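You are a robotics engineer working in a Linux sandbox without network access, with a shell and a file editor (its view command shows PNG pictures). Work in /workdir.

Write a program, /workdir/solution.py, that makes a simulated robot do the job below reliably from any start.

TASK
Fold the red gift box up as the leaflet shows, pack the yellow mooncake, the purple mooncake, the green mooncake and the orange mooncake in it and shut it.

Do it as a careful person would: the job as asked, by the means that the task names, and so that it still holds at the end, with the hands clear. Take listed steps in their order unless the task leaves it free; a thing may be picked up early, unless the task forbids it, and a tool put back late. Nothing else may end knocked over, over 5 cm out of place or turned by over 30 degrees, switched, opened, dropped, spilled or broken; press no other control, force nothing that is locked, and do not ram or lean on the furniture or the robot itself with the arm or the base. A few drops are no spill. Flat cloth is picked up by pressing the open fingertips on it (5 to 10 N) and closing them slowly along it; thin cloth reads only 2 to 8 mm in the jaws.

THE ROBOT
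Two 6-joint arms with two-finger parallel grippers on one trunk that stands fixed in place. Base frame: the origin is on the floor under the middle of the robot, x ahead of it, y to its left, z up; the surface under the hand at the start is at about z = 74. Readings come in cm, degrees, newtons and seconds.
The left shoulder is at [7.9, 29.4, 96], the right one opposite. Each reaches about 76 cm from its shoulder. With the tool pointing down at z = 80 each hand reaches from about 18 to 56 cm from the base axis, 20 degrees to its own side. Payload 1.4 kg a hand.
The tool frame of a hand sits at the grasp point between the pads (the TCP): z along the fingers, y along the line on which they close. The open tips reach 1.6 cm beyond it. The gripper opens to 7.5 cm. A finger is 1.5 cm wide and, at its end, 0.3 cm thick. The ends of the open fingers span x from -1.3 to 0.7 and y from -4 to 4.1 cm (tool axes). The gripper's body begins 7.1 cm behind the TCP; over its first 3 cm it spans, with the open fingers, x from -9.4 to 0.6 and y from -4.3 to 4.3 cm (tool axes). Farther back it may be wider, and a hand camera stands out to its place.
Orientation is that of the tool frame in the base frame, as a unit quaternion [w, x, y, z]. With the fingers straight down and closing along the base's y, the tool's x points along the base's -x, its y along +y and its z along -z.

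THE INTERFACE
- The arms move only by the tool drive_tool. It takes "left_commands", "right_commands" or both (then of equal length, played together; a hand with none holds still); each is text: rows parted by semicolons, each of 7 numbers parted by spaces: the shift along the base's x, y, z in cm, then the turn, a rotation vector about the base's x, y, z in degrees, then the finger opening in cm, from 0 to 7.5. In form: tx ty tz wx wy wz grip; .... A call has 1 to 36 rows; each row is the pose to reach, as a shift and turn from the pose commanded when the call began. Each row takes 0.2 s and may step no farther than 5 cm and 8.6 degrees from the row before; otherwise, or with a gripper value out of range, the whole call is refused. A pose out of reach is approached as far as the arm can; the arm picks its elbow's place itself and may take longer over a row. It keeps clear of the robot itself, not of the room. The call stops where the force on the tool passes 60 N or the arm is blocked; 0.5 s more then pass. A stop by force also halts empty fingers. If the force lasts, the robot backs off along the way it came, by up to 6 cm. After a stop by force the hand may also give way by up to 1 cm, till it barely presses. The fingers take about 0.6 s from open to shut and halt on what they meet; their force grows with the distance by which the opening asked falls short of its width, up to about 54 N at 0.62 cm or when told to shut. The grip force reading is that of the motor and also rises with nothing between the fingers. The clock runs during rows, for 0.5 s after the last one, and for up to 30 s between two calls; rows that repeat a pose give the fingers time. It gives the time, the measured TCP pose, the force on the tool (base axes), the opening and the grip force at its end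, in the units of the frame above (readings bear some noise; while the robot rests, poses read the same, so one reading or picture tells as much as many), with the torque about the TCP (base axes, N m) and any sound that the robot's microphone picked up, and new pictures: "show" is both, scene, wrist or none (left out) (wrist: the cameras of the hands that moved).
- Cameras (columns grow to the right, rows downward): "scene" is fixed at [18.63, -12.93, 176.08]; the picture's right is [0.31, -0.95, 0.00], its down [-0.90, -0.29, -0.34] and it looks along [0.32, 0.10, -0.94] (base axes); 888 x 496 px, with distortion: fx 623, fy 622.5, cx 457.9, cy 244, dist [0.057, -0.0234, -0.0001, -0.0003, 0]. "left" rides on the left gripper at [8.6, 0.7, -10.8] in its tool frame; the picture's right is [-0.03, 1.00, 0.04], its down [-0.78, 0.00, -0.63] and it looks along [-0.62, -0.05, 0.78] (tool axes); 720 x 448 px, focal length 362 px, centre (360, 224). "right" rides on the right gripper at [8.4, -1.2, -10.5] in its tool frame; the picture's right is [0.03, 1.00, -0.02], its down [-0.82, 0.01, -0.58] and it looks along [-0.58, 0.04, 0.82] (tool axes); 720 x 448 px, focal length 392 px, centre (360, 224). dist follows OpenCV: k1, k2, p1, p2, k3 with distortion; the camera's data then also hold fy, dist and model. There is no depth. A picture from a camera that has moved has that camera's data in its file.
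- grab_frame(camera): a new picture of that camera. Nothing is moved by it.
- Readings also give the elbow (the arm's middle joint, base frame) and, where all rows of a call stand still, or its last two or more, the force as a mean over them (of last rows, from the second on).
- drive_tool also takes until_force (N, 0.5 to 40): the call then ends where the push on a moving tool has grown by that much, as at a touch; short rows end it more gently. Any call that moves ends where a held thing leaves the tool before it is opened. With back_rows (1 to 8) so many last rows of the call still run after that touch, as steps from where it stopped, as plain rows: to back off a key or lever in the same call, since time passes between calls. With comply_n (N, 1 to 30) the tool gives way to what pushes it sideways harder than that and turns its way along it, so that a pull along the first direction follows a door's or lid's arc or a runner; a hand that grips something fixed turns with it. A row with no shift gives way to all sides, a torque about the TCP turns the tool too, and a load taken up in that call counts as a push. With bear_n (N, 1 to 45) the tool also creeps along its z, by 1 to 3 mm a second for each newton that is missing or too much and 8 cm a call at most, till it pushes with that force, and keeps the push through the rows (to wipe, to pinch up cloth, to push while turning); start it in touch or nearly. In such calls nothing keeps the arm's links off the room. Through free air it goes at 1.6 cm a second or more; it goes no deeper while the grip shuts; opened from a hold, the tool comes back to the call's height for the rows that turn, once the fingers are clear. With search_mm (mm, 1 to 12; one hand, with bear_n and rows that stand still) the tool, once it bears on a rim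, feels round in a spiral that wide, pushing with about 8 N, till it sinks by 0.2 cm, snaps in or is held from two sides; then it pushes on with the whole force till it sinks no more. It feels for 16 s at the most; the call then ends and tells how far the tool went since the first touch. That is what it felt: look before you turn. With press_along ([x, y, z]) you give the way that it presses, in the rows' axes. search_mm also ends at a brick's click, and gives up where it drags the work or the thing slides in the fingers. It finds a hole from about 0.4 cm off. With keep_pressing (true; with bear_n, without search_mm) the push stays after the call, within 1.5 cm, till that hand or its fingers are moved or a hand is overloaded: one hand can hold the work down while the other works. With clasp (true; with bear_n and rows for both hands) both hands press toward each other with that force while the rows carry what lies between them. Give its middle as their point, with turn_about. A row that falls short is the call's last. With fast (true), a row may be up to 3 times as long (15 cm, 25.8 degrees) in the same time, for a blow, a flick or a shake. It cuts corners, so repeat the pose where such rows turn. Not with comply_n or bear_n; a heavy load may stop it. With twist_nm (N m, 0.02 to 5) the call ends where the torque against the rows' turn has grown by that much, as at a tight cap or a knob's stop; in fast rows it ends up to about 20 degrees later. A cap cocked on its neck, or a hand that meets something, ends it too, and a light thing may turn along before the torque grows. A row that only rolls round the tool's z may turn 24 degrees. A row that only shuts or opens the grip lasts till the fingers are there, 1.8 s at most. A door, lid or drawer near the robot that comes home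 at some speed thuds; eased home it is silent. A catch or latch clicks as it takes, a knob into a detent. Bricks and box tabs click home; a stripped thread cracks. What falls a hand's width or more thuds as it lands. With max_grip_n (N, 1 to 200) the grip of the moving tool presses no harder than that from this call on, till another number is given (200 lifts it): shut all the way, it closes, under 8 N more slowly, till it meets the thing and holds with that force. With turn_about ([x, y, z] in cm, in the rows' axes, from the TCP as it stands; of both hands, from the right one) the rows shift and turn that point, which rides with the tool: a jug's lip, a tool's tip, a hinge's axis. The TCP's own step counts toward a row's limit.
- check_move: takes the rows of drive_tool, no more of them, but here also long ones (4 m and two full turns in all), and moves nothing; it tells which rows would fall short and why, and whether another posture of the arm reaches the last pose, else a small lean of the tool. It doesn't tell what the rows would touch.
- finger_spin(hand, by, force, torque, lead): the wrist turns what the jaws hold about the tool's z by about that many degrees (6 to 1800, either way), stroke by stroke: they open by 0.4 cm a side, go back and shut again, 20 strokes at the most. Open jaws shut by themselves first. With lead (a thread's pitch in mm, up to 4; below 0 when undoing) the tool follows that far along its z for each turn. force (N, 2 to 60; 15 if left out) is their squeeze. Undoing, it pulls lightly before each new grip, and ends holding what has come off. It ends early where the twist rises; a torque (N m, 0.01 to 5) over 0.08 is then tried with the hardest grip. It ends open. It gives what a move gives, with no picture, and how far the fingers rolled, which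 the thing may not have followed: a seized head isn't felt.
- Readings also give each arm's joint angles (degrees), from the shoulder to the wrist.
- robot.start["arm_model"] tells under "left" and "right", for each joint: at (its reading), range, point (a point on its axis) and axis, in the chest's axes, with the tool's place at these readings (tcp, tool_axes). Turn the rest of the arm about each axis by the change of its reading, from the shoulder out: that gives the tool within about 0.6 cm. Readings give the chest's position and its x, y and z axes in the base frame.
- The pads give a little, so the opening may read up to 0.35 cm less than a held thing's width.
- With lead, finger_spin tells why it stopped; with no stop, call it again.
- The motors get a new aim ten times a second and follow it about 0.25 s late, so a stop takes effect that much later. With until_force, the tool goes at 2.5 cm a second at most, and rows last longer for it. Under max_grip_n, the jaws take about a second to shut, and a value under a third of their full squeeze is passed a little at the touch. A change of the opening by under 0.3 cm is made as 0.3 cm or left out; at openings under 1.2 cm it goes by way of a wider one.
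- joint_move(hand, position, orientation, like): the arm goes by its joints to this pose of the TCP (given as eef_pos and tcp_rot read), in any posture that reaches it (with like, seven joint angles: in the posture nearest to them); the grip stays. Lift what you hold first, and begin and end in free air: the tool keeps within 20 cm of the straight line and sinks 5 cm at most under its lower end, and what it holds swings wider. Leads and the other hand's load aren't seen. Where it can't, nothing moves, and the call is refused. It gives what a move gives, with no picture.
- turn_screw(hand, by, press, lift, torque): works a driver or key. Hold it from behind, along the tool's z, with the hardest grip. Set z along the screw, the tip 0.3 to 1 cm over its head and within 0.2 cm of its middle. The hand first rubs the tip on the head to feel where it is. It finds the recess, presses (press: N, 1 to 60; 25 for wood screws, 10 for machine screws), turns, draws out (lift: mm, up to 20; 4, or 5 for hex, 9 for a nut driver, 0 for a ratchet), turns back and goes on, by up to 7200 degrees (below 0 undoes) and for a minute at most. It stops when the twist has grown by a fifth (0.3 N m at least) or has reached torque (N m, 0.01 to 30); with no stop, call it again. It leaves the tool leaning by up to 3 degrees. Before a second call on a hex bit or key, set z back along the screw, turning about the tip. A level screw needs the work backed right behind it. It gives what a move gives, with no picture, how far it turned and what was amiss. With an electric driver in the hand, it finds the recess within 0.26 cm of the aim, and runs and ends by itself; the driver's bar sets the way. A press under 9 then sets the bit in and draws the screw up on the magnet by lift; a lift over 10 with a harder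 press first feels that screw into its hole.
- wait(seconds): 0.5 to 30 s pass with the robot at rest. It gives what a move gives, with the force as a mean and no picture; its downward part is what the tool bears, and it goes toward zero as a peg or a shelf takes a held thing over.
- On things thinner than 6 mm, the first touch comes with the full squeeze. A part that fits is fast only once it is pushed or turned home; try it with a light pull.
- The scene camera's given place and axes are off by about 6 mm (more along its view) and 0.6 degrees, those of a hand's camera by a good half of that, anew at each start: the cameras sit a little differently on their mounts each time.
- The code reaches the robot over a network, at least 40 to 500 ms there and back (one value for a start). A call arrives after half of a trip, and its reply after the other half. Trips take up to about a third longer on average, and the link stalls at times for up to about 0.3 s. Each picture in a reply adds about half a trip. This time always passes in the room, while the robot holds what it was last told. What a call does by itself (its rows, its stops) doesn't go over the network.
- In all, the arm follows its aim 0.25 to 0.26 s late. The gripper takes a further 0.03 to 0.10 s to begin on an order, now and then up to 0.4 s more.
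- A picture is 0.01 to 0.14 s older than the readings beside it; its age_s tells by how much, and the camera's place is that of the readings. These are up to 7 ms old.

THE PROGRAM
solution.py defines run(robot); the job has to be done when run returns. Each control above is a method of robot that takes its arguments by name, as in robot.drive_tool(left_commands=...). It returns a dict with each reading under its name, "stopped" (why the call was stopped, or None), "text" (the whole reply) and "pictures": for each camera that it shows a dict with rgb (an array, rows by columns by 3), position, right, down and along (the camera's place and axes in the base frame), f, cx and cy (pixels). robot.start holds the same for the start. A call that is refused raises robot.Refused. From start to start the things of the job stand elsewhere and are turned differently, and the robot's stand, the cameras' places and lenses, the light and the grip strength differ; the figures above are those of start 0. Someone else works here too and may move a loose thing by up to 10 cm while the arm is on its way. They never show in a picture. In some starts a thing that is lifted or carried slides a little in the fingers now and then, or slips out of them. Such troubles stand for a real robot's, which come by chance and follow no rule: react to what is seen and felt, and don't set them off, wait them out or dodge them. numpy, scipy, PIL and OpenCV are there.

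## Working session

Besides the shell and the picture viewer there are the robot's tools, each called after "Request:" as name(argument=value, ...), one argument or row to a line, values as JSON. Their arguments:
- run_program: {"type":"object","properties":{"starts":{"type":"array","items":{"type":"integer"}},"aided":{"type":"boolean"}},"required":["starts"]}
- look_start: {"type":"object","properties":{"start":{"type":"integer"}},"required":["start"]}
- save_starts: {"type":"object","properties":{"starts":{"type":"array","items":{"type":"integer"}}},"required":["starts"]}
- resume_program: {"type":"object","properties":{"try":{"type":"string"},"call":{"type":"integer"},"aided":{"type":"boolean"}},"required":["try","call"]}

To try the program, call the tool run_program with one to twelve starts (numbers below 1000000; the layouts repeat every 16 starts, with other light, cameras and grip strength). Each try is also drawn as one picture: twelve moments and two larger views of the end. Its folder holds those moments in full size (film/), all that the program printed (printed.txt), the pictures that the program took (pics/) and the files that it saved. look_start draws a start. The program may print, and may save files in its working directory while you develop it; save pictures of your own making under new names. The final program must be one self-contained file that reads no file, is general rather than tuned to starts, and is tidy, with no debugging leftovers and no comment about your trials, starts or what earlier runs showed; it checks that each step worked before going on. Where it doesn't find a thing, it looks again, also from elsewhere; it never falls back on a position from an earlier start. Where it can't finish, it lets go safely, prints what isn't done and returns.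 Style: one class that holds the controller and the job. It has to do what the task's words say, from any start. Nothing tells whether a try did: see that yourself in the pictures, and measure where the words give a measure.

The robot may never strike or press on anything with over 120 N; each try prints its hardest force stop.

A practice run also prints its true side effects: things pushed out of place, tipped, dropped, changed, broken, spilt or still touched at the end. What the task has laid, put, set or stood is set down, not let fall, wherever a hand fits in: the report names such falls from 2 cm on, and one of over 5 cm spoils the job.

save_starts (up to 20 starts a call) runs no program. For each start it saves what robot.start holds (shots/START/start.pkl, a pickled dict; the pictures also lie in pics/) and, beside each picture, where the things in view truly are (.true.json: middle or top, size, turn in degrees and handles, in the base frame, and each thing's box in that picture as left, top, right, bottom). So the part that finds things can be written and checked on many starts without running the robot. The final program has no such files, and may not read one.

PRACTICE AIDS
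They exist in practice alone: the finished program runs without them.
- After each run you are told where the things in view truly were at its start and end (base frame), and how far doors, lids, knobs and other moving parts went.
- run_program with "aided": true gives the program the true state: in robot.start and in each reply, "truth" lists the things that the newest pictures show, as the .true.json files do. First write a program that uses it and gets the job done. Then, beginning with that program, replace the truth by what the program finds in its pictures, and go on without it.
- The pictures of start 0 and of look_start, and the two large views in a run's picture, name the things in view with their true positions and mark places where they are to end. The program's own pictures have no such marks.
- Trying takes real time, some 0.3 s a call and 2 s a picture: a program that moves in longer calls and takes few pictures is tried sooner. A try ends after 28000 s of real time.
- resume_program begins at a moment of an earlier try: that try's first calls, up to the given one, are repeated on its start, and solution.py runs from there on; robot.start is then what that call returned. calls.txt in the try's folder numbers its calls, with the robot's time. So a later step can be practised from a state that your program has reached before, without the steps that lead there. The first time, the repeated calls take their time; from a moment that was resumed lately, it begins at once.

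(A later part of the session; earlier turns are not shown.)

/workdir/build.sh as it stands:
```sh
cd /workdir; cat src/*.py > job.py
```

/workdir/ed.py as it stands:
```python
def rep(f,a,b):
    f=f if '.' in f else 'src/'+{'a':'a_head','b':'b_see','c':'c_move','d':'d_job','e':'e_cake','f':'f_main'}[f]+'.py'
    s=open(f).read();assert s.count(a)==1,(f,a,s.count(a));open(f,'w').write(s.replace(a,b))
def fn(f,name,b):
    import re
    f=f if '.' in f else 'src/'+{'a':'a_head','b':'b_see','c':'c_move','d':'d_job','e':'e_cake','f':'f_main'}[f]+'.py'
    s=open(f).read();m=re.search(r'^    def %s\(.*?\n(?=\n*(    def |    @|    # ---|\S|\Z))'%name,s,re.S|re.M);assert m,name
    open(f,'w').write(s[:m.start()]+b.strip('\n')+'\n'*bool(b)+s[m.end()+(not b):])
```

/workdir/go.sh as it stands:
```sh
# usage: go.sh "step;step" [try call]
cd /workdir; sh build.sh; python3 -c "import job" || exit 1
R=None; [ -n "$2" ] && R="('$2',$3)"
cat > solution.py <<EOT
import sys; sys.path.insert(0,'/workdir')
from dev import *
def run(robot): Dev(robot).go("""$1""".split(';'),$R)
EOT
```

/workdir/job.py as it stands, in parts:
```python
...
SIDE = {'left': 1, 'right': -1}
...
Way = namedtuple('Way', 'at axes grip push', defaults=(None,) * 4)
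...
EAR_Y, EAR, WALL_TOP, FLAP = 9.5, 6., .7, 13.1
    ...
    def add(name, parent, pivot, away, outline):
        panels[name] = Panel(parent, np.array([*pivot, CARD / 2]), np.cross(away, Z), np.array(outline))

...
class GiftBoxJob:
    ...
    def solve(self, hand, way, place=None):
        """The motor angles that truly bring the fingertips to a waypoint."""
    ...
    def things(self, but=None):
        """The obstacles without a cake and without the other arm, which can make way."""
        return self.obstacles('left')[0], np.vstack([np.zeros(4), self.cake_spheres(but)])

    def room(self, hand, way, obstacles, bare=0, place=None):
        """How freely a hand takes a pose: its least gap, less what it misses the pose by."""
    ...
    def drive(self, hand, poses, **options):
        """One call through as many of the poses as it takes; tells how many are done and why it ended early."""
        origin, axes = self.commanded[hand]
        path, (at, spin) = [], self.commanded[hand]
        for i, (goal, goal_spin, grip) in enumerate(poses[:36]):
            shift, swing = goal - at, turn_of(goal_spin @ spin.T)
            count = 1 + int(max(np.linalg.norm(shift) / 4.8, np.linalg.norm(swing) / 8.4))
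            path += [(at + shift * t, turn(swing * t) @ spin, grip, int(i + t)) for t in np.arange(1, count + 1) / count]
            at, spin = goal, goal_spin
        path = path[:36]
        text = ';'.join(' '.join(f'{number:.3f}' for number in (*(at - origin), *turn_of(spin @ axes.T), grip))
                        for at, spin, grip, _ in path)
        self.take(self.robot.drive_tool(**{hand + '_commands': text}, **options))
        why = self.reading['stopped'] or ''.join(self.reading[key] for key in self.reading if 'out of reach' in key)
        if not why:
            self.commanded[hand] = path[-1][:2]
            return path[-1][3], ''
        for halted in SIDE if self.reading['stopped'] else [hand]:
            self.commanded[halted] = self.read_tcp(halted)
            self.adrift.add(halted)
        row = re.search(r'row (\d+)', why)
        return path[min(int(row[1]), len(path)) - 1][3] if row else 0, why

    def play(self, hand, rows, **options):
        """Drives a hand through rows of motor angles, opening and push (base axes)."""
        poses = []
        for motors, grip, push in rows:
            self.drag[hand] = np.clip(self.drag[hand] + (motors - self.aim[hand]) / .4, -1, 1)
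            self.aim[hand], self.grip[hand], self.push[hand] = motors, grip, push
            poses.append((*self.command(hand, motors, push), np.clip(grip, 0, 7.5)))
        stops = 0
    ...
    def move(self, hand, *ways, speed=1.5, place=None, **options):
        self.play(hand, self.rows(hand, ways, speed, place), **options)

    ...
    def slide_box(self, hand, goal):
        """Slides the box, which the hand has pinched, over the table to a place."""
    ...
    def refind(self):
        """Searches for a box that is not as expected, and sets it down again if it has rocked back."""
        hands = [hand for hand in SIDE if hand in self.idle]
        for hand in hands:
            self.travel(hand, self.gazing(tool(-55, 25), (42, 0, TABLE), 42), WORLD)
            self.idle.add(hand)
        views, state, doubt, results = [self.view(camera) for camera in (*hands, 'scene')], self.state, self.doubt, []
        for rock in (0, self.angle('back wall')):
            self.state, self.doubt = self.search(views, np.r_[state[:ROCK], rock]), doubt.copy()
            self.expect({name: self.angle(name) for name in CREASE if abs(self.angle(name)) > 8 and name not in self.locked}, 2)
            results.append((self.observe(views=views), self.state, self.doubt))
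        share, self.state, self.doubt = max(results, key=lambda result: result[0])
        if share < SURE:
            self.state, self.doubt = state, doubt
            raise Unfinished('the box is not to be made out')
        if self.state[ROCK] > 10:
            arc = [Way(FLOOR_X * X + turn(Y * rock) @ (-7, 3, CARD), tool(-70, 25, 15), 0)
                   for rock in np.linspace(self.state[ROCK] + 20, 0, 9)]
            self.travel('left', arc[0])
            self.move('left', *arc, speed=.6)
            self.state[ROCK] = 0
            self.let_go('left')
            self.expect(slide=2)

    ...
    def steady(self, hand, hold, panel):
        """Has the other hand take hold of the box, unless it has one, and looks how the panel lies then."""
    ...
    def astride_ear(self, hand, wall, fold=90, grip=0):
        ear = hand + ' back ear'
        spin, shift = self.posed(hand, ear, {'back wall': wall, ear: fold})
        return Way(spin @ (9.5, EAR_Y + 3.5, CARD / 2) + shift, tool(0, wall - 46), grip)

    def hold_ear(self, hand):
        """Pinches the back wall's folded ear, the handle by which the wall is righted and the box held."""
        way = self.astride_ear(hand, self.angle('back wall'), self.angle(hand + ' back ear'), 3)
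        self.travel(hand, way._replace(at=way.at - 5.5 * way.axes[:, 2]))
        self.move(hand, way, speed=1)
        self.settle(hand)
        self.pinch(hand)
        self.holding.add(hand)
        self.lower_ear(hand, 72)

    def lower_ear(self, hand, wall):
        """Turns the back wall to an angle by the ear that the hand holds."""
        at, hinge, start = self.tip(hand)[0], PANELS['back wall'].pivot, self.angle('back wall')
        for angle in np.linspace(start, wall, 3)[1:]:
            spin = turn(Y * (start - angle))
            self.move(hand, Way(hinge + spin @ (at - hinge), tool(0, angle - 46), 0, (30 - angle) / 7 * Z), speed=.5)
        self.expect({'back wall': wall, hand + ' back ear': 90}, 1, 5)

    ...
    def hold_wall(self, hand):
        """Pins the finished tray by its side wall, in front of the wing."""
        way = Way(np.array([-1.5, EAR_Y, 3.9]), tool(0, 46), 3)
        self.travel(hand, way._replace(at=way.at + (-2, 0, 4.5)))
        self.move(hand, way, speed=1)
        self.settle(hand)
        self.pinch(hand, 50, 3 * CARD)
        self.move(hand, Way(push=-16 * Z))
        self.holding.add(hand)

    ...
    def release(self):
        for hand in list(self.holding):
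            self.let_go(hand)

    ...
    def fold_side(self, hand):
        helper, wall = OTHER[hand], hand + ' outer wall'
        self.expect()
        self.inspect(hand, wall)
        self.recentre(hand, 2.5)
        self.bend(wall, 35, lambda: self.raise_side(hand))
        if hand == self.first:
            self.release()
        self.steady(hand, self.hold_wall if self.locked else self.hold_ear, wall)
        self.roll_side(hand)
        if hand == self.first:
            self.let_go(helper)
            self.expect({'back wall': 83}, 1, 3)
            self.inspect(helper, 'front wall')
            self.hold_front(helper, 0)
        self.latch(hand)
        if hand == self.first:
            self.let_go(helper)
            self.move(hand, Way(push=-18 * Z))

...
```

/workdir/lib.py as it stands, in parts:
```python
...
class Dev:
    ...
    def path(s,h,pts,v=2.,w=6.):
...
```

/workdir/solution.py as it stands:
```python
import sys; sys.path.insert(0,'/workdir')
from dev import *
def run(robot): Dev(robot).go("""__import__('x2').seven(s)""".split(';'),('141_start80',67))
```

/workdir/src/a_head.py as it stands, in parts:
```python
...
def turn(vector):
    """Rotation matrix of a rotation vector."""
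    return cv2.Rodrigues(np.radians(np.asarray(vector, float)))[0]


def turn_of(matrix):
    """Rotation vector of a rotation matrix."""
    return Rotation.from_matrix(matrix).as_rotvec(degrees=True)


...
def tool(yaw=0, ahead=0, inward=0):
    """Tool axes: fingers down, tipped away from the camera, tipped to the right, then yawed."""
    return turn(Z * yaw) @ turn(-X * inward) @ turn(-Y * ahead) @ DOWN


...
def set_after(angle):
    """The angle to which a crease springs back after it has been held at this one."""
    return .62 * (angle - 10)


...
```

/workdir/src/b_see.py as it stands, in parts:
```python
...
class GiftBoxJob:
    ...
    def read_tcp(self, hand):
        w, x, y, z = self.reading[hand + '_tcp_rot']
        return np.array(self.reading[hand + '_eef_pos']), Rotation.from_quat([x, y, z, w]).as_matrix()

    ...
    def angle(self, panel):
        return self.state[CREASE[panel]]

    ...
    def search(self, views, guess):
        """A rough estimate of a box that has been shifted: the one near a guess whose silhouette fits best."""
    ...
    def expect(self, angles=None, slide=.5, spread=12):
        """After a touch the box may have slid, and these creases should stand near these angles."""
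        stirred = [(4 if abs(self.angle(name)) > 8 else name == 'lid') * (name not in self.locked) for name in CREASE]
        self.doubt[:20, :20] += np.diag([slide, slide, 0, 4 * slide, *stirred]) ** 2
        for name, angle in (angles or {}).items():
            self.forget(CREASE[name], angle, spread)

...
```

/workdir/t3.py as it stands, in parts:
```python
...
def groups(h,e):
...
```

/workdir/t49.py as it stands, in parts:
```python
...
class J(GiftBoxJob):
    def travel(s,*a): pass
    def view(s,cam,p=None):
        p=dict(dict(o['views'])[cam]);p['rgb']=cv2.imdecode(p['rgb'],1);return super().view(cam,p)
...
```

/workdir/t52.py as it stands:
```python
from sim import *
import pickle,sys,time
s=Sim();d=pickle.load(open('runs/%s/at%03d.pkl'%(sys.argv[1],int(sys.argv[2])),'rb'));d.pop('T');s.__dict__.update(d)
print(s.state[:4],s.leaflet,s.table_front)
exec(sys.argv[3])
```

```bash
cd /workdir; grep -v "OBS" runs/141_start24/log.txt | grep "bw=\|^--\|NOTE" | sed -n 8,50p | cut -c1-140; sed -n '/def lift_back_wall/,/def fold_front_wall/p' src/d_job.py
```

```text
-- slide the box into reach 202 
-- fold the left inner wall 202 
-- fold the back wall 247 
 284 lift_back r 16.3,9.9,5.7 e -0.8,-0.3,-1.6 w0.2   bw=20
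 285 lift_back r 12.1,9.9,10.3 e -0.3,-0.3,-1.3 w0.2   rlw=43 lid=-3 bw=51
 286 lift_back r 5.8,10.0,12.0 e -0.3,-0.2,-1.0 w0.2   LIM4 lid=-8 bw=83
 288 lift_back r 10.8,15.1,13.5 e 0.1,0.0,0.3 w3.0   LIM4 liw=28 rlw=26 bw=40
-- slide the box into reach 292 
-- fold the back wall 305 
 309 push_back r 13.8,8.9,1.8 e -0.2,0.9,-0.3 w3.0  leaf:-1.7 rlw=33 bw=37
 310 push_back r 5.6,7.9,4.1 e 0.4,1.0,-1.1 w0.0   rlw=26 bw=107
 312 push_back r 11.1,7.4,3.3 e 0.1,0.2,-0.1 w0.0   bw=65
 313 push_back r 12.4,18.3,6.3 e 0.3,-0.1,1.0 w0.0  leaf:-1.4 LIM3 bw=57
-- fold the front wall 317 
-- fold the right inner wall 317 
 371 travel r -11.9,36.6,23.5 e 0.4,-0.2,0.3 w7.5   bw=50
-- fold the front wall 379 
-- slide the box into reach 399 
-- fold the left front ear 415 
-- fold the left back ear 447 
 459 follow l 6.2,6.7,4.5 e -0.1,-0.2,-0.0 w0.0 F0.9  bw=48 lbe=133
 460 follow l 7.1,5.9,4.0 e 0.3,0.1,0.1 w0.0 F0.8  bw=44 lbe=146
-- slide the box into reach 466 
-- fold the right front ear 480 
 487 squeeze l -6.1,4.0,1.5 e 0.4,-0.3,0.1 w0.2   box(44.5 4.3 73.9 1 t0) fw=82 bw=46
-- fold the right back ear 510 
 517 follow r 5.6,10.7,4.8 e -0.5,-0.1,-0.2 w0.0 F1.5  box(44.5 4.2 74.4 1 t5) rbe=75 bw=53
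 521 follow r 6.4,7.0,4.5 e -0.2,0.1,0.0 w0.0 F0.9  rbe=131 bw=47
 522 follow r 7.3,6.1,3.7 e 0.3,0.2,-0.2 w0.0 F1.6  rbe=148 bw=44
-- lock the right wall 528 
-- fold the right outer wall 531 
 552 settle l 6.0,10.0,4.2 e -0.1,0.2,-0.7 w3.0   LIM34 box(46.5 4.0 78.6 3 t47) low=1 bw=48 lbe=76
NOTE refind 560
NOTE 563 the box is not to be made out
NOTE refind 568
NOTE refind 577
NOTE refind 586
END 591 t1213 box(42.7 5.4 78.4 2 t46) yel(27.5 -67.1 74.9 119 t0) pur(14.1 -71.3 74.9 -171 t0) gre(18.0 -62.6 74.9 19 t0) ora(4.3 -59.7 74.
    def lift_back_wall(self, hand):
        """Lifts the lid, and the back wall with it, by one of its wings."""
        helper, wing = OTHER[hand], hand + ' lid wing'
        if self.angle(wing) < 15:
            self.lever(hand, wing, (20, LID_Y), WING, tool(0, 33))
        under, lift = self.on_wing(0, 37, 0, 4.5), np.clip(self.angle(wing) / 33, .4, .8)
        self.travel(hand, under._replace(at=under.at + (0, 7.5, 3)))
        self.hold_floor(helper)
        self.move(hand, Way(under.at + (0, 7, lift)), Way(under.at + (0, 4.5, lift)),
                  self.on_wing(0, 37, 3.5, 4.5), self.on_wing(0, 40, 1.8, 3), self.on_wing(0, 42, 1.8, CARD), speed=.7)
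        self.pinch(hand, 25)
        for part in np.linspace(0, 1, 13)[1:].reshape(3, 4):
            self.move(hand, *(self.on_wing(78 * t, 42, 1.8, 0, 95 * t) for t in part), speed=1)
        self.dwell()
        self.move(hand, Way(grip=3, push=0 * Z), self.on_wing(50, 35, 2.5, 3)._replace(push=0 * Z), Way(self.on_wing(50, 30, 8, 3).at))
        self.expect({wing: 25, 'back wall': 40})
        self.inspect(hand, 'back wall', wing)
        self.let_go(helper)

    def push_back_wall(self, hand, angle=112):
        """Reaches in behind the half-raised back wall and folds it beyond upright."""
        helper, start = OTHER[hand], self.angle('back wall')

        def behind(angle, gap=0):
            way = self.against(hand, 'back wall', (11.6, 7), angle, tool(0, 0, 60), gap=gap)
            return self.spread(way, 3 * (angle < 85 and not gap))

        entry = np.array([14, 8, 2.1]) if start < 45 else behind(start, 1.5).at
        self.hold_floor(helper, angle)
        self.travel(hand, Way(entry + (0, 10, 3), behind(0).axes, 3))
        self.move(hand, Way(entry + 8 * Y), Way(entry))
        self.move(hand, *map(behind, np.linspace(max(50, start), angle, 12)), speed=.7)
        self.dwell(8)
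        self.move(hand, *(behind(a, .3) for a in np.linspace(angle, set_after(angle) - 10, 8)))
        self.move(hand, Way(self.tip(hand)[0] + (1, 11, 2)))
        self.expect({'back wall': set_after(angle)})
        self.inspect(hand, 'back wall')

    def astride_front(self, hand, angle, grip=0, hold=(2, 4.3, 32)):
        """The waypoint with the jaws astride the front wall; `hold` gives their height on it, their Y and their lean outward."""
        height, y, lean = hold
        spin, shift = self.posed(hand, 'front wall', {'front wall': angle})
        return Way(spin @ (-FLOOR_X - height, y, CARD / 2) + shift, tool(-90, lean, angle - 90), grip)

    def lift_front_wall(self, hand):
        """Takes the flat front wall in the jaws, while the other hand tips the box back by a side flap."""
        helper, spin = OTHER[hand], turn(Y * 15)
        self.hold_side_flap(helper)
        self.expect()
        self.inspect(hand, 'front wall')
        before = self.spread(Way(np.array([-14, 4.3, 1.7]), tool(-90, 32, -30)), 7.5)
        self.travel(hand, before._replace(at=before.at + 3 * Z))
        self.move(hand, before, speed=1)
        self.settle(hand)
        at, axes = self.tip(helper, self.aim[helper])
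        self.move(helper, Way(FLOOR_X * X + spin @ (at - FLOOR_X * X), spin @ axes))
        self.move(hand, self.spread(Way(np.array([-9, 4.3, 1.6]), tool(-90, 32, -44)), 5), speed=1)
        self.move(helper, Way(grip=3.5))
        self.pinch(hand)
        self.leave_flap(helper)
        self.park(helper)
        self.move(hand, self.astride_front(hand, 55), speed=.7)
        self.swing_front_wall(hand, 55, 110, (2, 4.3, 32))

    def fold_front_wall(self, hand):
```

```bash
cd /workdir; for r in runs/137_* runs/141_*; do python3 - $r <<'EOF'
import sys,re
L=open(sys.argv[1]+'/log.txt').read().split('\n');bw=box=None
for l in L:
    if ' hold_ear' in l: print(sys.argv[1][5:],'bw',bw,box,l[14:110]);break
    if 'OBS' in l: continue
    m=re.search(r'bw=(\d+)',l);bw=m[1] if m else bw
    m=re.search(r'box\([^)]*\)',l);box=m[0] if m else box
EOF
done; python3 t52.py 141_start24 548 "
for wall in (42,50,56):
  s.state[CREASE['back wall']]=wall
  for ahead in (wall-46,4,10,16):
    w=s.astride_ear('left',wall,85,3)._replace(axes=tool(0,ahead));m=s.solve('left',w);at,ax=s.tip('left',m)
    print(wall,ahead,m.round(0),(at-w.at).round(1),turn_of(ax@w.axes.T).round(0),s.clearance('left',m,3,s.obstacles('left'),9).round(1))
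" | cut -c1-170
```

```text
137_start65 bw 47 box(46.8 5.6 73.3 -11 t0) r 6.6,9.3,5.2 e 0.6,-0.3,0.4 w3.0   LIM3 
137_start66 bw 48 box(44.6 -6.1 75.1 12 t1) l 5.8,9.6,4.2 e -0.2,0.3,-0.6 w3.0   
137_start67 bw 48 box(41.8 -2.0 75.0 4 t0) l 6.2,9.9,4.9 e 0.1,0.1,0.1 w3.0   
137_start70 bw 45 box(44.8 0.7 73.2 1 t0) r 6.9,9.6,4.9 e 0.7,-0.2,0.1 w3.0   LIM3 
137_start71 bw 48 box(44.9 2.3 75.0 1 t0) r 6.7,9.6,4.7 e 0.7,-0.1,-0.1 w3.0   LIM3 
137_start78 bw 55 box(43.1 1.0 73.6 -4 t0) r 5.5,9.7,4.6 e -0.0,0.1,-0.2 w3.0   
141_start24 bw 44 box(44.6 4.2 73.8 1 t0) l 6.9,9.5,7.4 e 0.7,-0.4,2.5 w3.0   LIM34 box(44.7 4.1 74.5 1 t6) lbe=89
141_start8 bw 50 box(45.4 1.3 73.8 6 t0) l 5.8,10.3,4.9 e 0.1,0.5,0.1 w3.0   
141_start83 bw 49 box(45.2 -1.8 75.0 -1 t0) l 6.6,9.5,5.6 e 0.7,-0.2,0.8 w3.0   LIM3 
141_start84 bw 45 box(41.9 1.6 73.3 -4 t0) r 6.4,9.8,4.7 e 0.1,0.3,-0.2 w3.0   
141_start85 bw 48 box(44.1 0.5 75.0 -1 t0) r 6.0,10.1,4.3 e -0.0,0.5,-0.5 w3.0   
141_start89 bw 52 box(47.0 -0.7 73.5 4 t0) r 6.3,9.4,4.9 e 0.6,-0.2,0.2 w3.0   LIM3 
141_start90 bw 48 box(44.6 -0.5 74.6 -1 t0) r 6.6,9.7,5.4 e 0.6,-0.1,0.6 w3.0   LIM3 
141_start91 bw 47 box(44.6 1.9 74.9 0 t0) r 6.3,9.8,5.0 e 0.2,0.0,0.2 w3.0   LIM3 
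141_start92 bw 49 box(44.1 -1.7 73.5 3 t0) l 5.9,9.7,4.7 e 0.1,0.0,-0.1 w3.0   
141_start93 bw 47 box(43.2 -2.4 75.1 2 t0) l 6.6,9.7,5.1 e 0.4,0.1,0.3 w3.0   LIM3 
141_start95 bw 48 box(43.6 -0.1 74.7 -2 t0) r 6.0,9.8,4.6 e -0.0,0.1,-0.2 w3.0   
[44.5  3.9 73.9  0.6] [ 46.  -44.   73.9 -36.7] -42.29245890539418
42 -4 [-16.  79. -72.  -3.  -2.  20.] [-0.2  0.1  0.1] [-1. -4.  2.] [21.1  3.3 12.6  7.2  3.8]
42 4 [-17.  67. -48. -19.  -0.  19.] [ 0.  0. -0.] [-0. -0.  0.] [20.8  4.1 12.6  9.2  4.5]
42 10 [-18.  58. -30. -33.   2.  20.] [-0. -0.  0.] [ 0.  0. -0.] [20.4  5.  12.6 10.6  5.1]
42 16 [-19.  51. -18. -44.   4.  20.] [-0.  0.  0.] [ 0. -0.  0.] [19.4  5.  12.4 11.6  5.8]
50 4 [-17.  64. -43. -21.  -0.  19.] [ 0. -0. -0.] [0. 0. 0.] [20.6  2.5 12.6  9.6  4.9]
50 4 [-17.  64. -43. -21.  -0.  19.] [ 0. -0. -0.] [0. 0. 0.] [20.6  2.5 12.6  9.6  4.9]
50 10 [-18.  56. -27. -34.   2.  20.] [-0. -0.  0.] [ 0. -0. -0.] [20.1  3.7 12.5 10.9  5.5]
50 16 [-19.  49. -15. -46.   4.  20.] [0. 0. 0.] [ 0. -0.  0.] [19.1  5.  12.4 11.7  6.2]
56 10 [-18.  55. -25. -36.   2.  20.] [-0.  0. -0.] [ 0.  0. -0.] [19.8  2.5 12.4 11.   5.8]
56 4 [-18.  63. -39. -23.  -0.  20.] [-0.  0. -0.] [0. 0. 0.] [20.6  1.2 12.5  9.9  5.2]
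56 10 [-18.  55. -25. -36.   2.  20.] [-0.  0. -0.] [ 0.  0. -0.] [19.8  2.5 12.4 11.   5.8]
56 16 [-19.  49. -13. -47.   4.  21.] [-0.  0. -0.] [ 0.  0. -0.] [18.9  3.7 12.3 11.9  6.5]
```

```bash
cd /workdir; sed -n '/def expect/,/^    def [a-z_]*(self.*\(views\|view\)/p' src/b_see.py | head -24; sed -n '/def observe/,/def find_leaflet/p' src/b_see.py | head -110; grep -n "^SURE" src/*.py
```

```text
    def expect(self, angles=None, slide=.5, spread=12):
        """After a touch the box may have slid, and these creases should stand near these angles."""
        stirred = [(4 if abs(self.angle(name)) > 8 else name == 'lid') * (name not in self.locked) for name in CREASE]
        self.doubt[:20, :20] += np.diag([slide, slide, 0, 4 * slide, *stirred]) ** 2
        for name, angle in (angles or {}).items():
            self.forget(CREASE[name], angle, spread)

    def find_blank(self, views):
        def expected(state):
            tip, axes = true_links(state, hand, views[-1].motors)[3]
            return project(picture, self.camera_pose(state, views[-1]), corners @ axes.T + tip).ravel()

        self.forget(JITTER[hand], 0, JITTER_SPREAD)
        seen = []
        for left, top in expected(self.state).reshape(2, 2).astype(int) - 50:
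            window = bright[top:top + 115, left:left + 100]
            dark, ground = np.percentile(window[-15:], 12), np.percentile(window[:25], 30)
            _, labels = cv2.connectedComponents((window < (dark + ground) / 2).astype(np.uint8))
            rows, columns = np.nonzero(labels == 1 + np.bincount(labels[-1], minlength=2)[1:].argmax())
            if ground < 1.6 * dark or not len(rows) or rows[0] == 0 or (rows < rows[0] + 3).sum() > 30:
                return False
            seen += [left + columns[rows < rows[0] + 3].mean(), top + rows[0] - .5]
        slope = np.zeros((4, len(self.state)))
        for i in np.r_[MOUNT[hand]]:
    def observe(self, *cameras, views=(), otherwise=None):
        """Looks through the cameras and updates the estimate; tells the share of the outline that fits.

        `otherwise` gives the crease angles that are to be expected if the last step has failed."""
        views = list(views) + [self.view(camera) for camera in cameras]
        for view in views:
            self.forget(JITTER[view.camera], 0, JITTER_SPREAD)
            if view.camera in SIDE:
                self.doubt[ARM[view.camera], ARM[view.camera]] += np.eye(15) * .03 ** 2
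        slopes = [self.camera_slopes(view) for view in views]
        spread = np.sqrt(np.diag(self.doubt))

        def rate(state):
            score, share = self.agreement(views, state)
            return score - 4 * np.log1p(((state - self.state)[:20] / spread[:20]) ** 2 / 2).sum(), share

        def settle(state):
            state = self.fit(views, slopes, state, (40, 28, 18, 12, 8))[0]
            scatter = {}
            for i in 4 + np.flatnonzero(spread[4:20] > 3):
                angles = np.arange(*TRAVEL.get(NAMES[i - 3].split()[-1], (0, 126)), 3.)
                angles = angles[np.abs(angles - self.state[i]) < (200 if spread[i] > LOOSE else 18)]
                trials = np.tile(state, (len(angles) + 1, 1))
                trials[1:, i] = angles
                scores = np.array([rate(trial)[0] for trial in trials])
                state = trials[scores.argmax()]
                if spread[i] > LOOSE or abs(state[i] - self.state[i]) > LOOSE:
                    scatter[i] = np.sqrt(np.average((trials[:, i] - state[i]) ** 2, weights=np.exp((scores - scores.max()) / 3)) + 4)
            state, known = self.fit(views, slopes, state, (8, 5, 4, 4))
            return (*rate(state), state, known, scatter)

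        best = settle(self.state)
        if otherwise:
            best = max(best, settle(self.bent(otherwise)), key=lambda result: result[0])
        for stray in np.vstack([np.eye(4)[[0, 1, 3]] * size for size in (1.5, -1.5, 3.5, -3.5)]):
            if best[1] > .72:
                break
            guess = self.state.copy()
            guess[:4] += stray * np.maximum(spread[:4], (1, 1, 0, 4))
            best = max(best, settle(guess), key=lambda result: result[0])
        if best[1] > SURE:
            before, self.state, self.doubt = self.state, best[2], np.linalg.inv(best[3])
            for i, scatter in best[4].items():
                if scatter > LOOSE:
                    self.forget(i, before[i], max(spread[i], 8))
                elif scatter ** 2 < self.doubt[i, i]:
                    self.forget(i, self.state[i], scatter)
        return best[1]

    def forget(self, part, value, spread):
        part = np.r_[part]
        self.state[part] = value
        self.doubt[part, :] = self.doubt[:, part] = 0
        self.doubt[part, part] = np.square(spread)

    def expect(self, angles=None, slide=.5, spread=12):
        """After a touch the box may have slid, and these creases should stand near these angles."""
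        stirred = [(4 if abs(self.angle(name)) > 8 else name == 'lid') * (name not in self.locked) for name in CREASE]
        self.doubt[:20, :20] += np.diag([slide, slide, 0, 4 * slide, *stirred]) ** 2
        for name, angle in (angles or {}).items():
            self.forget(CREASE[name], angle, spread)

    def find_blank(self, views):
        """A first guess of where the flat blank lies, from the views laid out on the table top."""
        headings = range(-180, 180, 3)
        ground = np.stack(np.meshgrid(np.arange(-30., 120), np.arange(-90., 90), self.state[2] + CARD, indexing='ij'), -1)[:, :, 0]
        scores = np.zeros((len(headings), 76, 106))
        for view in views:
            pose = self.camera_pose(self.state, view)
            ahead = (ground - pose[0]) @ pose[1][:, 2] > 3
            plan = sample((view.red + .4) * view.free, project(view.picture, pose, ground)) * ahead
            for heading, score in zip(headings, scores):
                shape = np.zeros((75, 75), np.float32)
                for panel in PANELS.values():
                    corners = panel.outline @ turn(Z * heading)[1::-1, :2].T + 37
                    cv2.fillConvexPoly(shape, (corners * 16).astype(np.int32), 1, shift=4)
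                score += cv2.matchTemplate(plan, 1.5 * shape - .5 * cv2.dilate(shape, np.ones((7, 7))), cv2.TM_CCORR)
        best, row, column = np.unravel_index(scores.argmax(), scores.shape)
        self.forget([0, 1, 3], (*ground[row + 37, column + 37, :2], headings[best]), FIRST_SPREAD[[0, 1, 3]])

    def find_fingertips(self, views):
        """Corrects the mount of a hand's camera by where it sees the open fingertips."""
        hand, picture = views[-1].camera, views[-1].picture
        bright = cv2.GaussianBlur(np.max([v.picture['rgb'][..., 0] for v in views], 0).astype(np.float32), (0, 0), .8)
        corners = np.array([[.45, k * (self.width(hand) / 2 + .19), -.05] for k in (1, -1)])

        def expected(state):
            tip, axes = true_links(state, hand, views[-1].motors)[3]
            return project(picture, self.camera_pose(state, views[-1]), corners @ axes.T + tip).ravel()

        self.forget(JITTER[hand], 0, JITTER_SPREAD)
        seen = []
        for left, top in expected(self.state).reshape(2, 2).astype(int) - 50:
            window = bright[top:top + 115, left:left + 100]
            dark, ground = np.percentile(window[-15:], 12), np.percentile(window[:25], 30)
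            _, labels = cv2.connectedComponents((window < (dark + ground) / 2).astype(np.uint8))
            rows, columns = np.nonzero(labels == 1 + np.bincount(labels[-1], minlength=2)[1:].argmax())
            if ground < 1.6 * dark or not len(rows) or rows[0] == 0 or (rows < rows[0] + 3).sum() > 30:
                return False
            seen += [left + columns[rows < rows[0] + 3].mean(), top + rows[0] - .5]
        slope = np.zeros((4, len(self.state)))
        for i in np.r_[MOUNT[hand]]:
            slope[:, i] = (expected(self.state + .1 * np.eye(len(self.state))[i]) - expected(self.state)) * 10
        miss = seen - expected(self.state)
        weight = np.linalg.inv(slope @ self.doubt @ slope.T + np.eye(4) * 1.5)
        if miss @ weight @ miss > 25:
            return False
        gain = self.doubt @ slope.T @ weight
        self.state = self.state + gain @ miss
        self.doubt = self.doubt - gain @ slope @ self.doubt
src/a_head.py:311:SURE = .5       # the share of the expected outline that has to be found
```

```bash
cd /workdir; cat t49.py | cut -c1-220; cat > e2.py <<'EOF'
from ed import *
rep('c','''        for halted in SIDE if self.reading['stopped'] else [hand]:
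            self.commanded[halted] = self.read_tcp(halted)
            self.adrift.add(halted)
        row = re.search(r'row (\\d+)', why)
        return path[min(int(row[1]), len(path)) - 1][3] if row else 0, why
''','''        for halted in SIDE if self.reading['stopped'] else [hand]:
            self.commanded[halted] = self.read_tcp(halted)
            self.adrift.add(halted)
        row, short = re.search(r'row (\\d+)', why), re.search(r'short by ([\\d.]+) cm and ([\\d.]+) degrees', why)
        if not row:
            return 0, why
        at, spin, _, done = path[min(int(row[1]), len(path)) - 1]
        if short and not self.reading['stopped']:       # under a push the command lies beyond the pose that is read
            backs = self.commanded[hand][0] - at, turn_of(self.commanded[hand][1] @ spin.T)
            shift, swing = (back * min(1, float(by) / (np.linalg.norm(back) + 1e-9)) for back, by in zip(backs, short.groups()))
            self.commanded[hand] = at + shift, turn(swing) @ spin
        return done, why
''')
rep('d','''        way = Way(np.array([-1.5, EAR_Y, 3.9]), tool(0, 46), 3)
        self.travel(hand, way._replace(at=way.at + (-2, 0, 4.5)))
        self.move(hand, way, speed=1)
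''','''        ways = [Way(np.array([-1.5, EAR_Y, 3.9]), tool(0, ahead), 3, -20 * Z) for ahead in (46, 39, 32, 25, 18)]
        way = max(ways, key=lambda way: min(.5, self.room(hand, way, self.things(), 9)))
        self.travel(hand, way._replace(at=way.at + (-2, 0, 4.5)))
        self.move(hand, Way(way.at), speed=1)
''')
rep('d','''    def hold_ear(self, hand):''','''    def draw_near(self, hand):
        """Slides the box, which the hand has pinched, so near that the arm need not stretch for the back ear."""
        way = self.astride_ear(hand, self.angle('back wall'))
        places = np.linspace(self.state[:4], np.r_[min(41, self.state[0]), self.state[1:4]], 6)
        self.slide_box(hand, max(places, key=lambda place: min(self.solve(hand, way, place)[2], -30)))

    def hold_ear(self, hand):''')
rep('f','''        if hand == self.first:
            self.release()
        self.steady(hand, self.hold_wall''','''        if hand == self.first and helper in self.holding:
            self.draw_near(helper)
            self.release()
        self.steady(hand, self.hold_wall''')
rep('d','''        views, state, doubt, results = [self.view(camera)''','''        if not self.holding and not self.locked:
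            self.expect({'back wall': min(self.angle('back wall'), set_after(90))})
        views, state, doubt, results = [self.view(camera)''')
EOF
python3 e2.py; sh build.sh; python3 t52.py 141_start8 689 "
for place in ((43,-12,10),(38.5,-14.3,-6),(44,0,0),(41,-4,-8),(44,-16,12)):
  s.state[[0,1,3]]=place
  print(place,[round(s.room('right',Way(np.array([-1.5, EAR_Y, 3.9]), tool(0, a), 3, -20 * Z),s.things(),9),1) for a in (46,39,32,25,18)],
   'rim',round(s.room('right',Way(np.array([-3.3, 9.2, WALL + .8]), tool(-90, 66), 4,-20*Z),s.things(),9),1))
" | cut -c1-170
```

```text
from sim import *
import pickle,sys,time
run,n0,n=sys.argv[1],int(sys.argv[2]),int(sys.argv[3])
class J(GiftBoxJob):
    def travel(s,*a): pass
    def view(s,cam,p=None):
        p=dict(dict(o['views'])[cam]);p['rgb']=cv2.imdecode(p['rgb'],1);return super().view(cam,p)
    def observe(s,**k):
        g=s.state[[0,1,3]].copy();r=super().observe(**k);print(g,'%.2f'%r,s.state[[0,1,3]],int(s.angle('lid')),int(s.angle('tuck flap')));return r
o=pickle.load(open(f'runs/{run}/obs{n:03d}.pkl','rb'))
s=J.__new__(J);s.__dict__.update(pickle.load(open(f'runs/{run}/at{n0:03d}.pkl','rb')));s.reading=o['reading'];s.idle=set(SIDE)
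cv2.imwrite('v/m.png',np.hstack([cv2.resize(cv2.imdecode(p['rgb'],1)[...,::-1],(450,280)) for _,p in o['views']]))
try: s.refind()
except Unfinished as e: print(e)
[ 38.1 -14.3  74.   -6.8] [ 46.  -44.   74.  -40.2] -42.151017989003954
(43, -12, 10) [np.float64(-1.5), np.float64(0.1), np.float64(2.0), np.float64(2.0), np.float64(0.2)] rim 0.3
(38.5, -14.3, -6) [np.float64(-6.8), np.float64(-5.5), np.float64(-3.7), np.float64(-2.2), np.float64(-0.1)] rim 1.9
(44, 0, 0) [np.float64(-0.7), np.float64(0.6), np.float64(2.0), np.float64(2.0), np.float64(0.7)] rim 2.0
(41, -4, -8) [np.float64(-4.3), np.float64(-3.3), np.float64(-1.8), np.float64(0.1), np.float64(1.1)] rim 2.0
(44, -16, 12) [np.float64(-0.4), np.float64(1.4), np.float64(2.0), np.float64(2.0), np.float64(0.8)] rim -1.0
```

```bash
cd /workdir; cat > e3.py <<'EOF'
from ed import *
rep('d','min(.5, self.room(hand, way, self.things(), 9))','min(0, self.room(hand, way, self.things(), 9))')
rep('d','tool(0, wall - 46), grip)','tool(0, wall - 43), grip)')
rep('d','tool(0, angle - 46), 0,','tool(0, angle - 43), 0,')
rep('d','place)[2], -30)','place)[2], -35)')
EOF
python3 e3.py; sh build.sh; ls runs/141_start24/*.pkl | tail -22 | tr '\n' ' ' | sed 's/runs.141_start24.//g'; python3 t49.py 141_start24 563 573 2>&1 | tail -5; sed -n '/def search/,/^    def [a-z]/p' src/b_see.py | head -40
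```

```text
obs359.pkl obs379.pkl obs396.pkl obs399.pkl obs415.pkl obs418.pkl obs428.pkl obs447.pkl obs466.pkl obs480.pkl obs483.pkl obs491.pkl obs510.pkl obs528.pkl obs531.pkl obs544.pkl obs548.pkl obs560.pkl obs563.pkl obs573.pkl obs582.pkl obs591.pkl [ 51.4   7.5 -76.4] 0.21 [ 51.4   7.5 -76.4] 0 0
[38.1  7.3 -3. ] 0.47 [38.1  7.3 -3. ] 0 0
the box is not to be made out
    def search(self, views, guess):
        """A rough estimate of a box that has been shifted: the one near a guess whose silhouette fits best."""
        chance, spread, best = np.random.default_rng(0), np.zeros(len(guess)), [guess]
        spread[[0, 1, 3, CREASE['lid']]] = 6, 6, 20, 30 * bool(self.packed)
        for scale in (1, .6, .4, .25, .15, .1):
            trials = [state + scale * spread * chance.normal(size=len(guess)) for state in best for _ in range(300 // len(best))]
            best = sorted(best + trials, key=lambda state: self.mismatch(views, state))[:6]
        return best[0]

    def agreement(self, views, state):
```

```bash
cd /workdir; sed -i "s/s.idle=set(SIDE)/s.idle=set(SIDE);s.holding=set()/; s/int(s.angle('lid')),/int(s.angle('back wall')),int(s.state[ROCK]),int(s.angle('lid')),/" t49.py; python3 t49.py 141_start24 563 573 2>&1 | tail -5; grep -n "ROCK" src/*.py | cut -c1-190
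```

```text
                ~~~~~~~~~~^^^^^^^^^^^^^^^^^^^^^^^^
  File "/workdir/job.py", line 838, in drive
    self.take(self.robot.drive_tool(**{hand + '_commands': text}, **options))
              ^^^^^^^^^^
AttributeError: 'J' object has no attribute 'robot'. Did you mean: 'room'?
src/a_head.py:248:ROCK = 86
src/a_head.py:258:    heading, rock = turn(Z * state[3]), turn(Y * state[ROCK])
src/d_job.py:166:            self.state, self.doubt = self.search(views, np.r_[state[:ROCK], rock]), doubt.copy()
src/d_job.py:173:        if self.state[ROCK] > 10:
src/d_job.py:175:                   for rock in np.linspace(self.state[ROCK] + 20, 0, 9)]
src/d_job.py:178:            self.state[ROCK] = 0
```

```bash
cd /workdir; python3 t49.py 141_start24 563 573 2>/dev/null | tail -3; sh go.sh "$(python3 -c 'import dev;print(dev.ALL)');s.clear_hands()"
```

```text
[ 51.    6.9 -66. ] 0.16 [ 51.    6.9 -66. ] 49 0 0 0
[39.8  5.1  1.5] 0.71 [39.3  4.8  1. ] 55 49 -6 0
```

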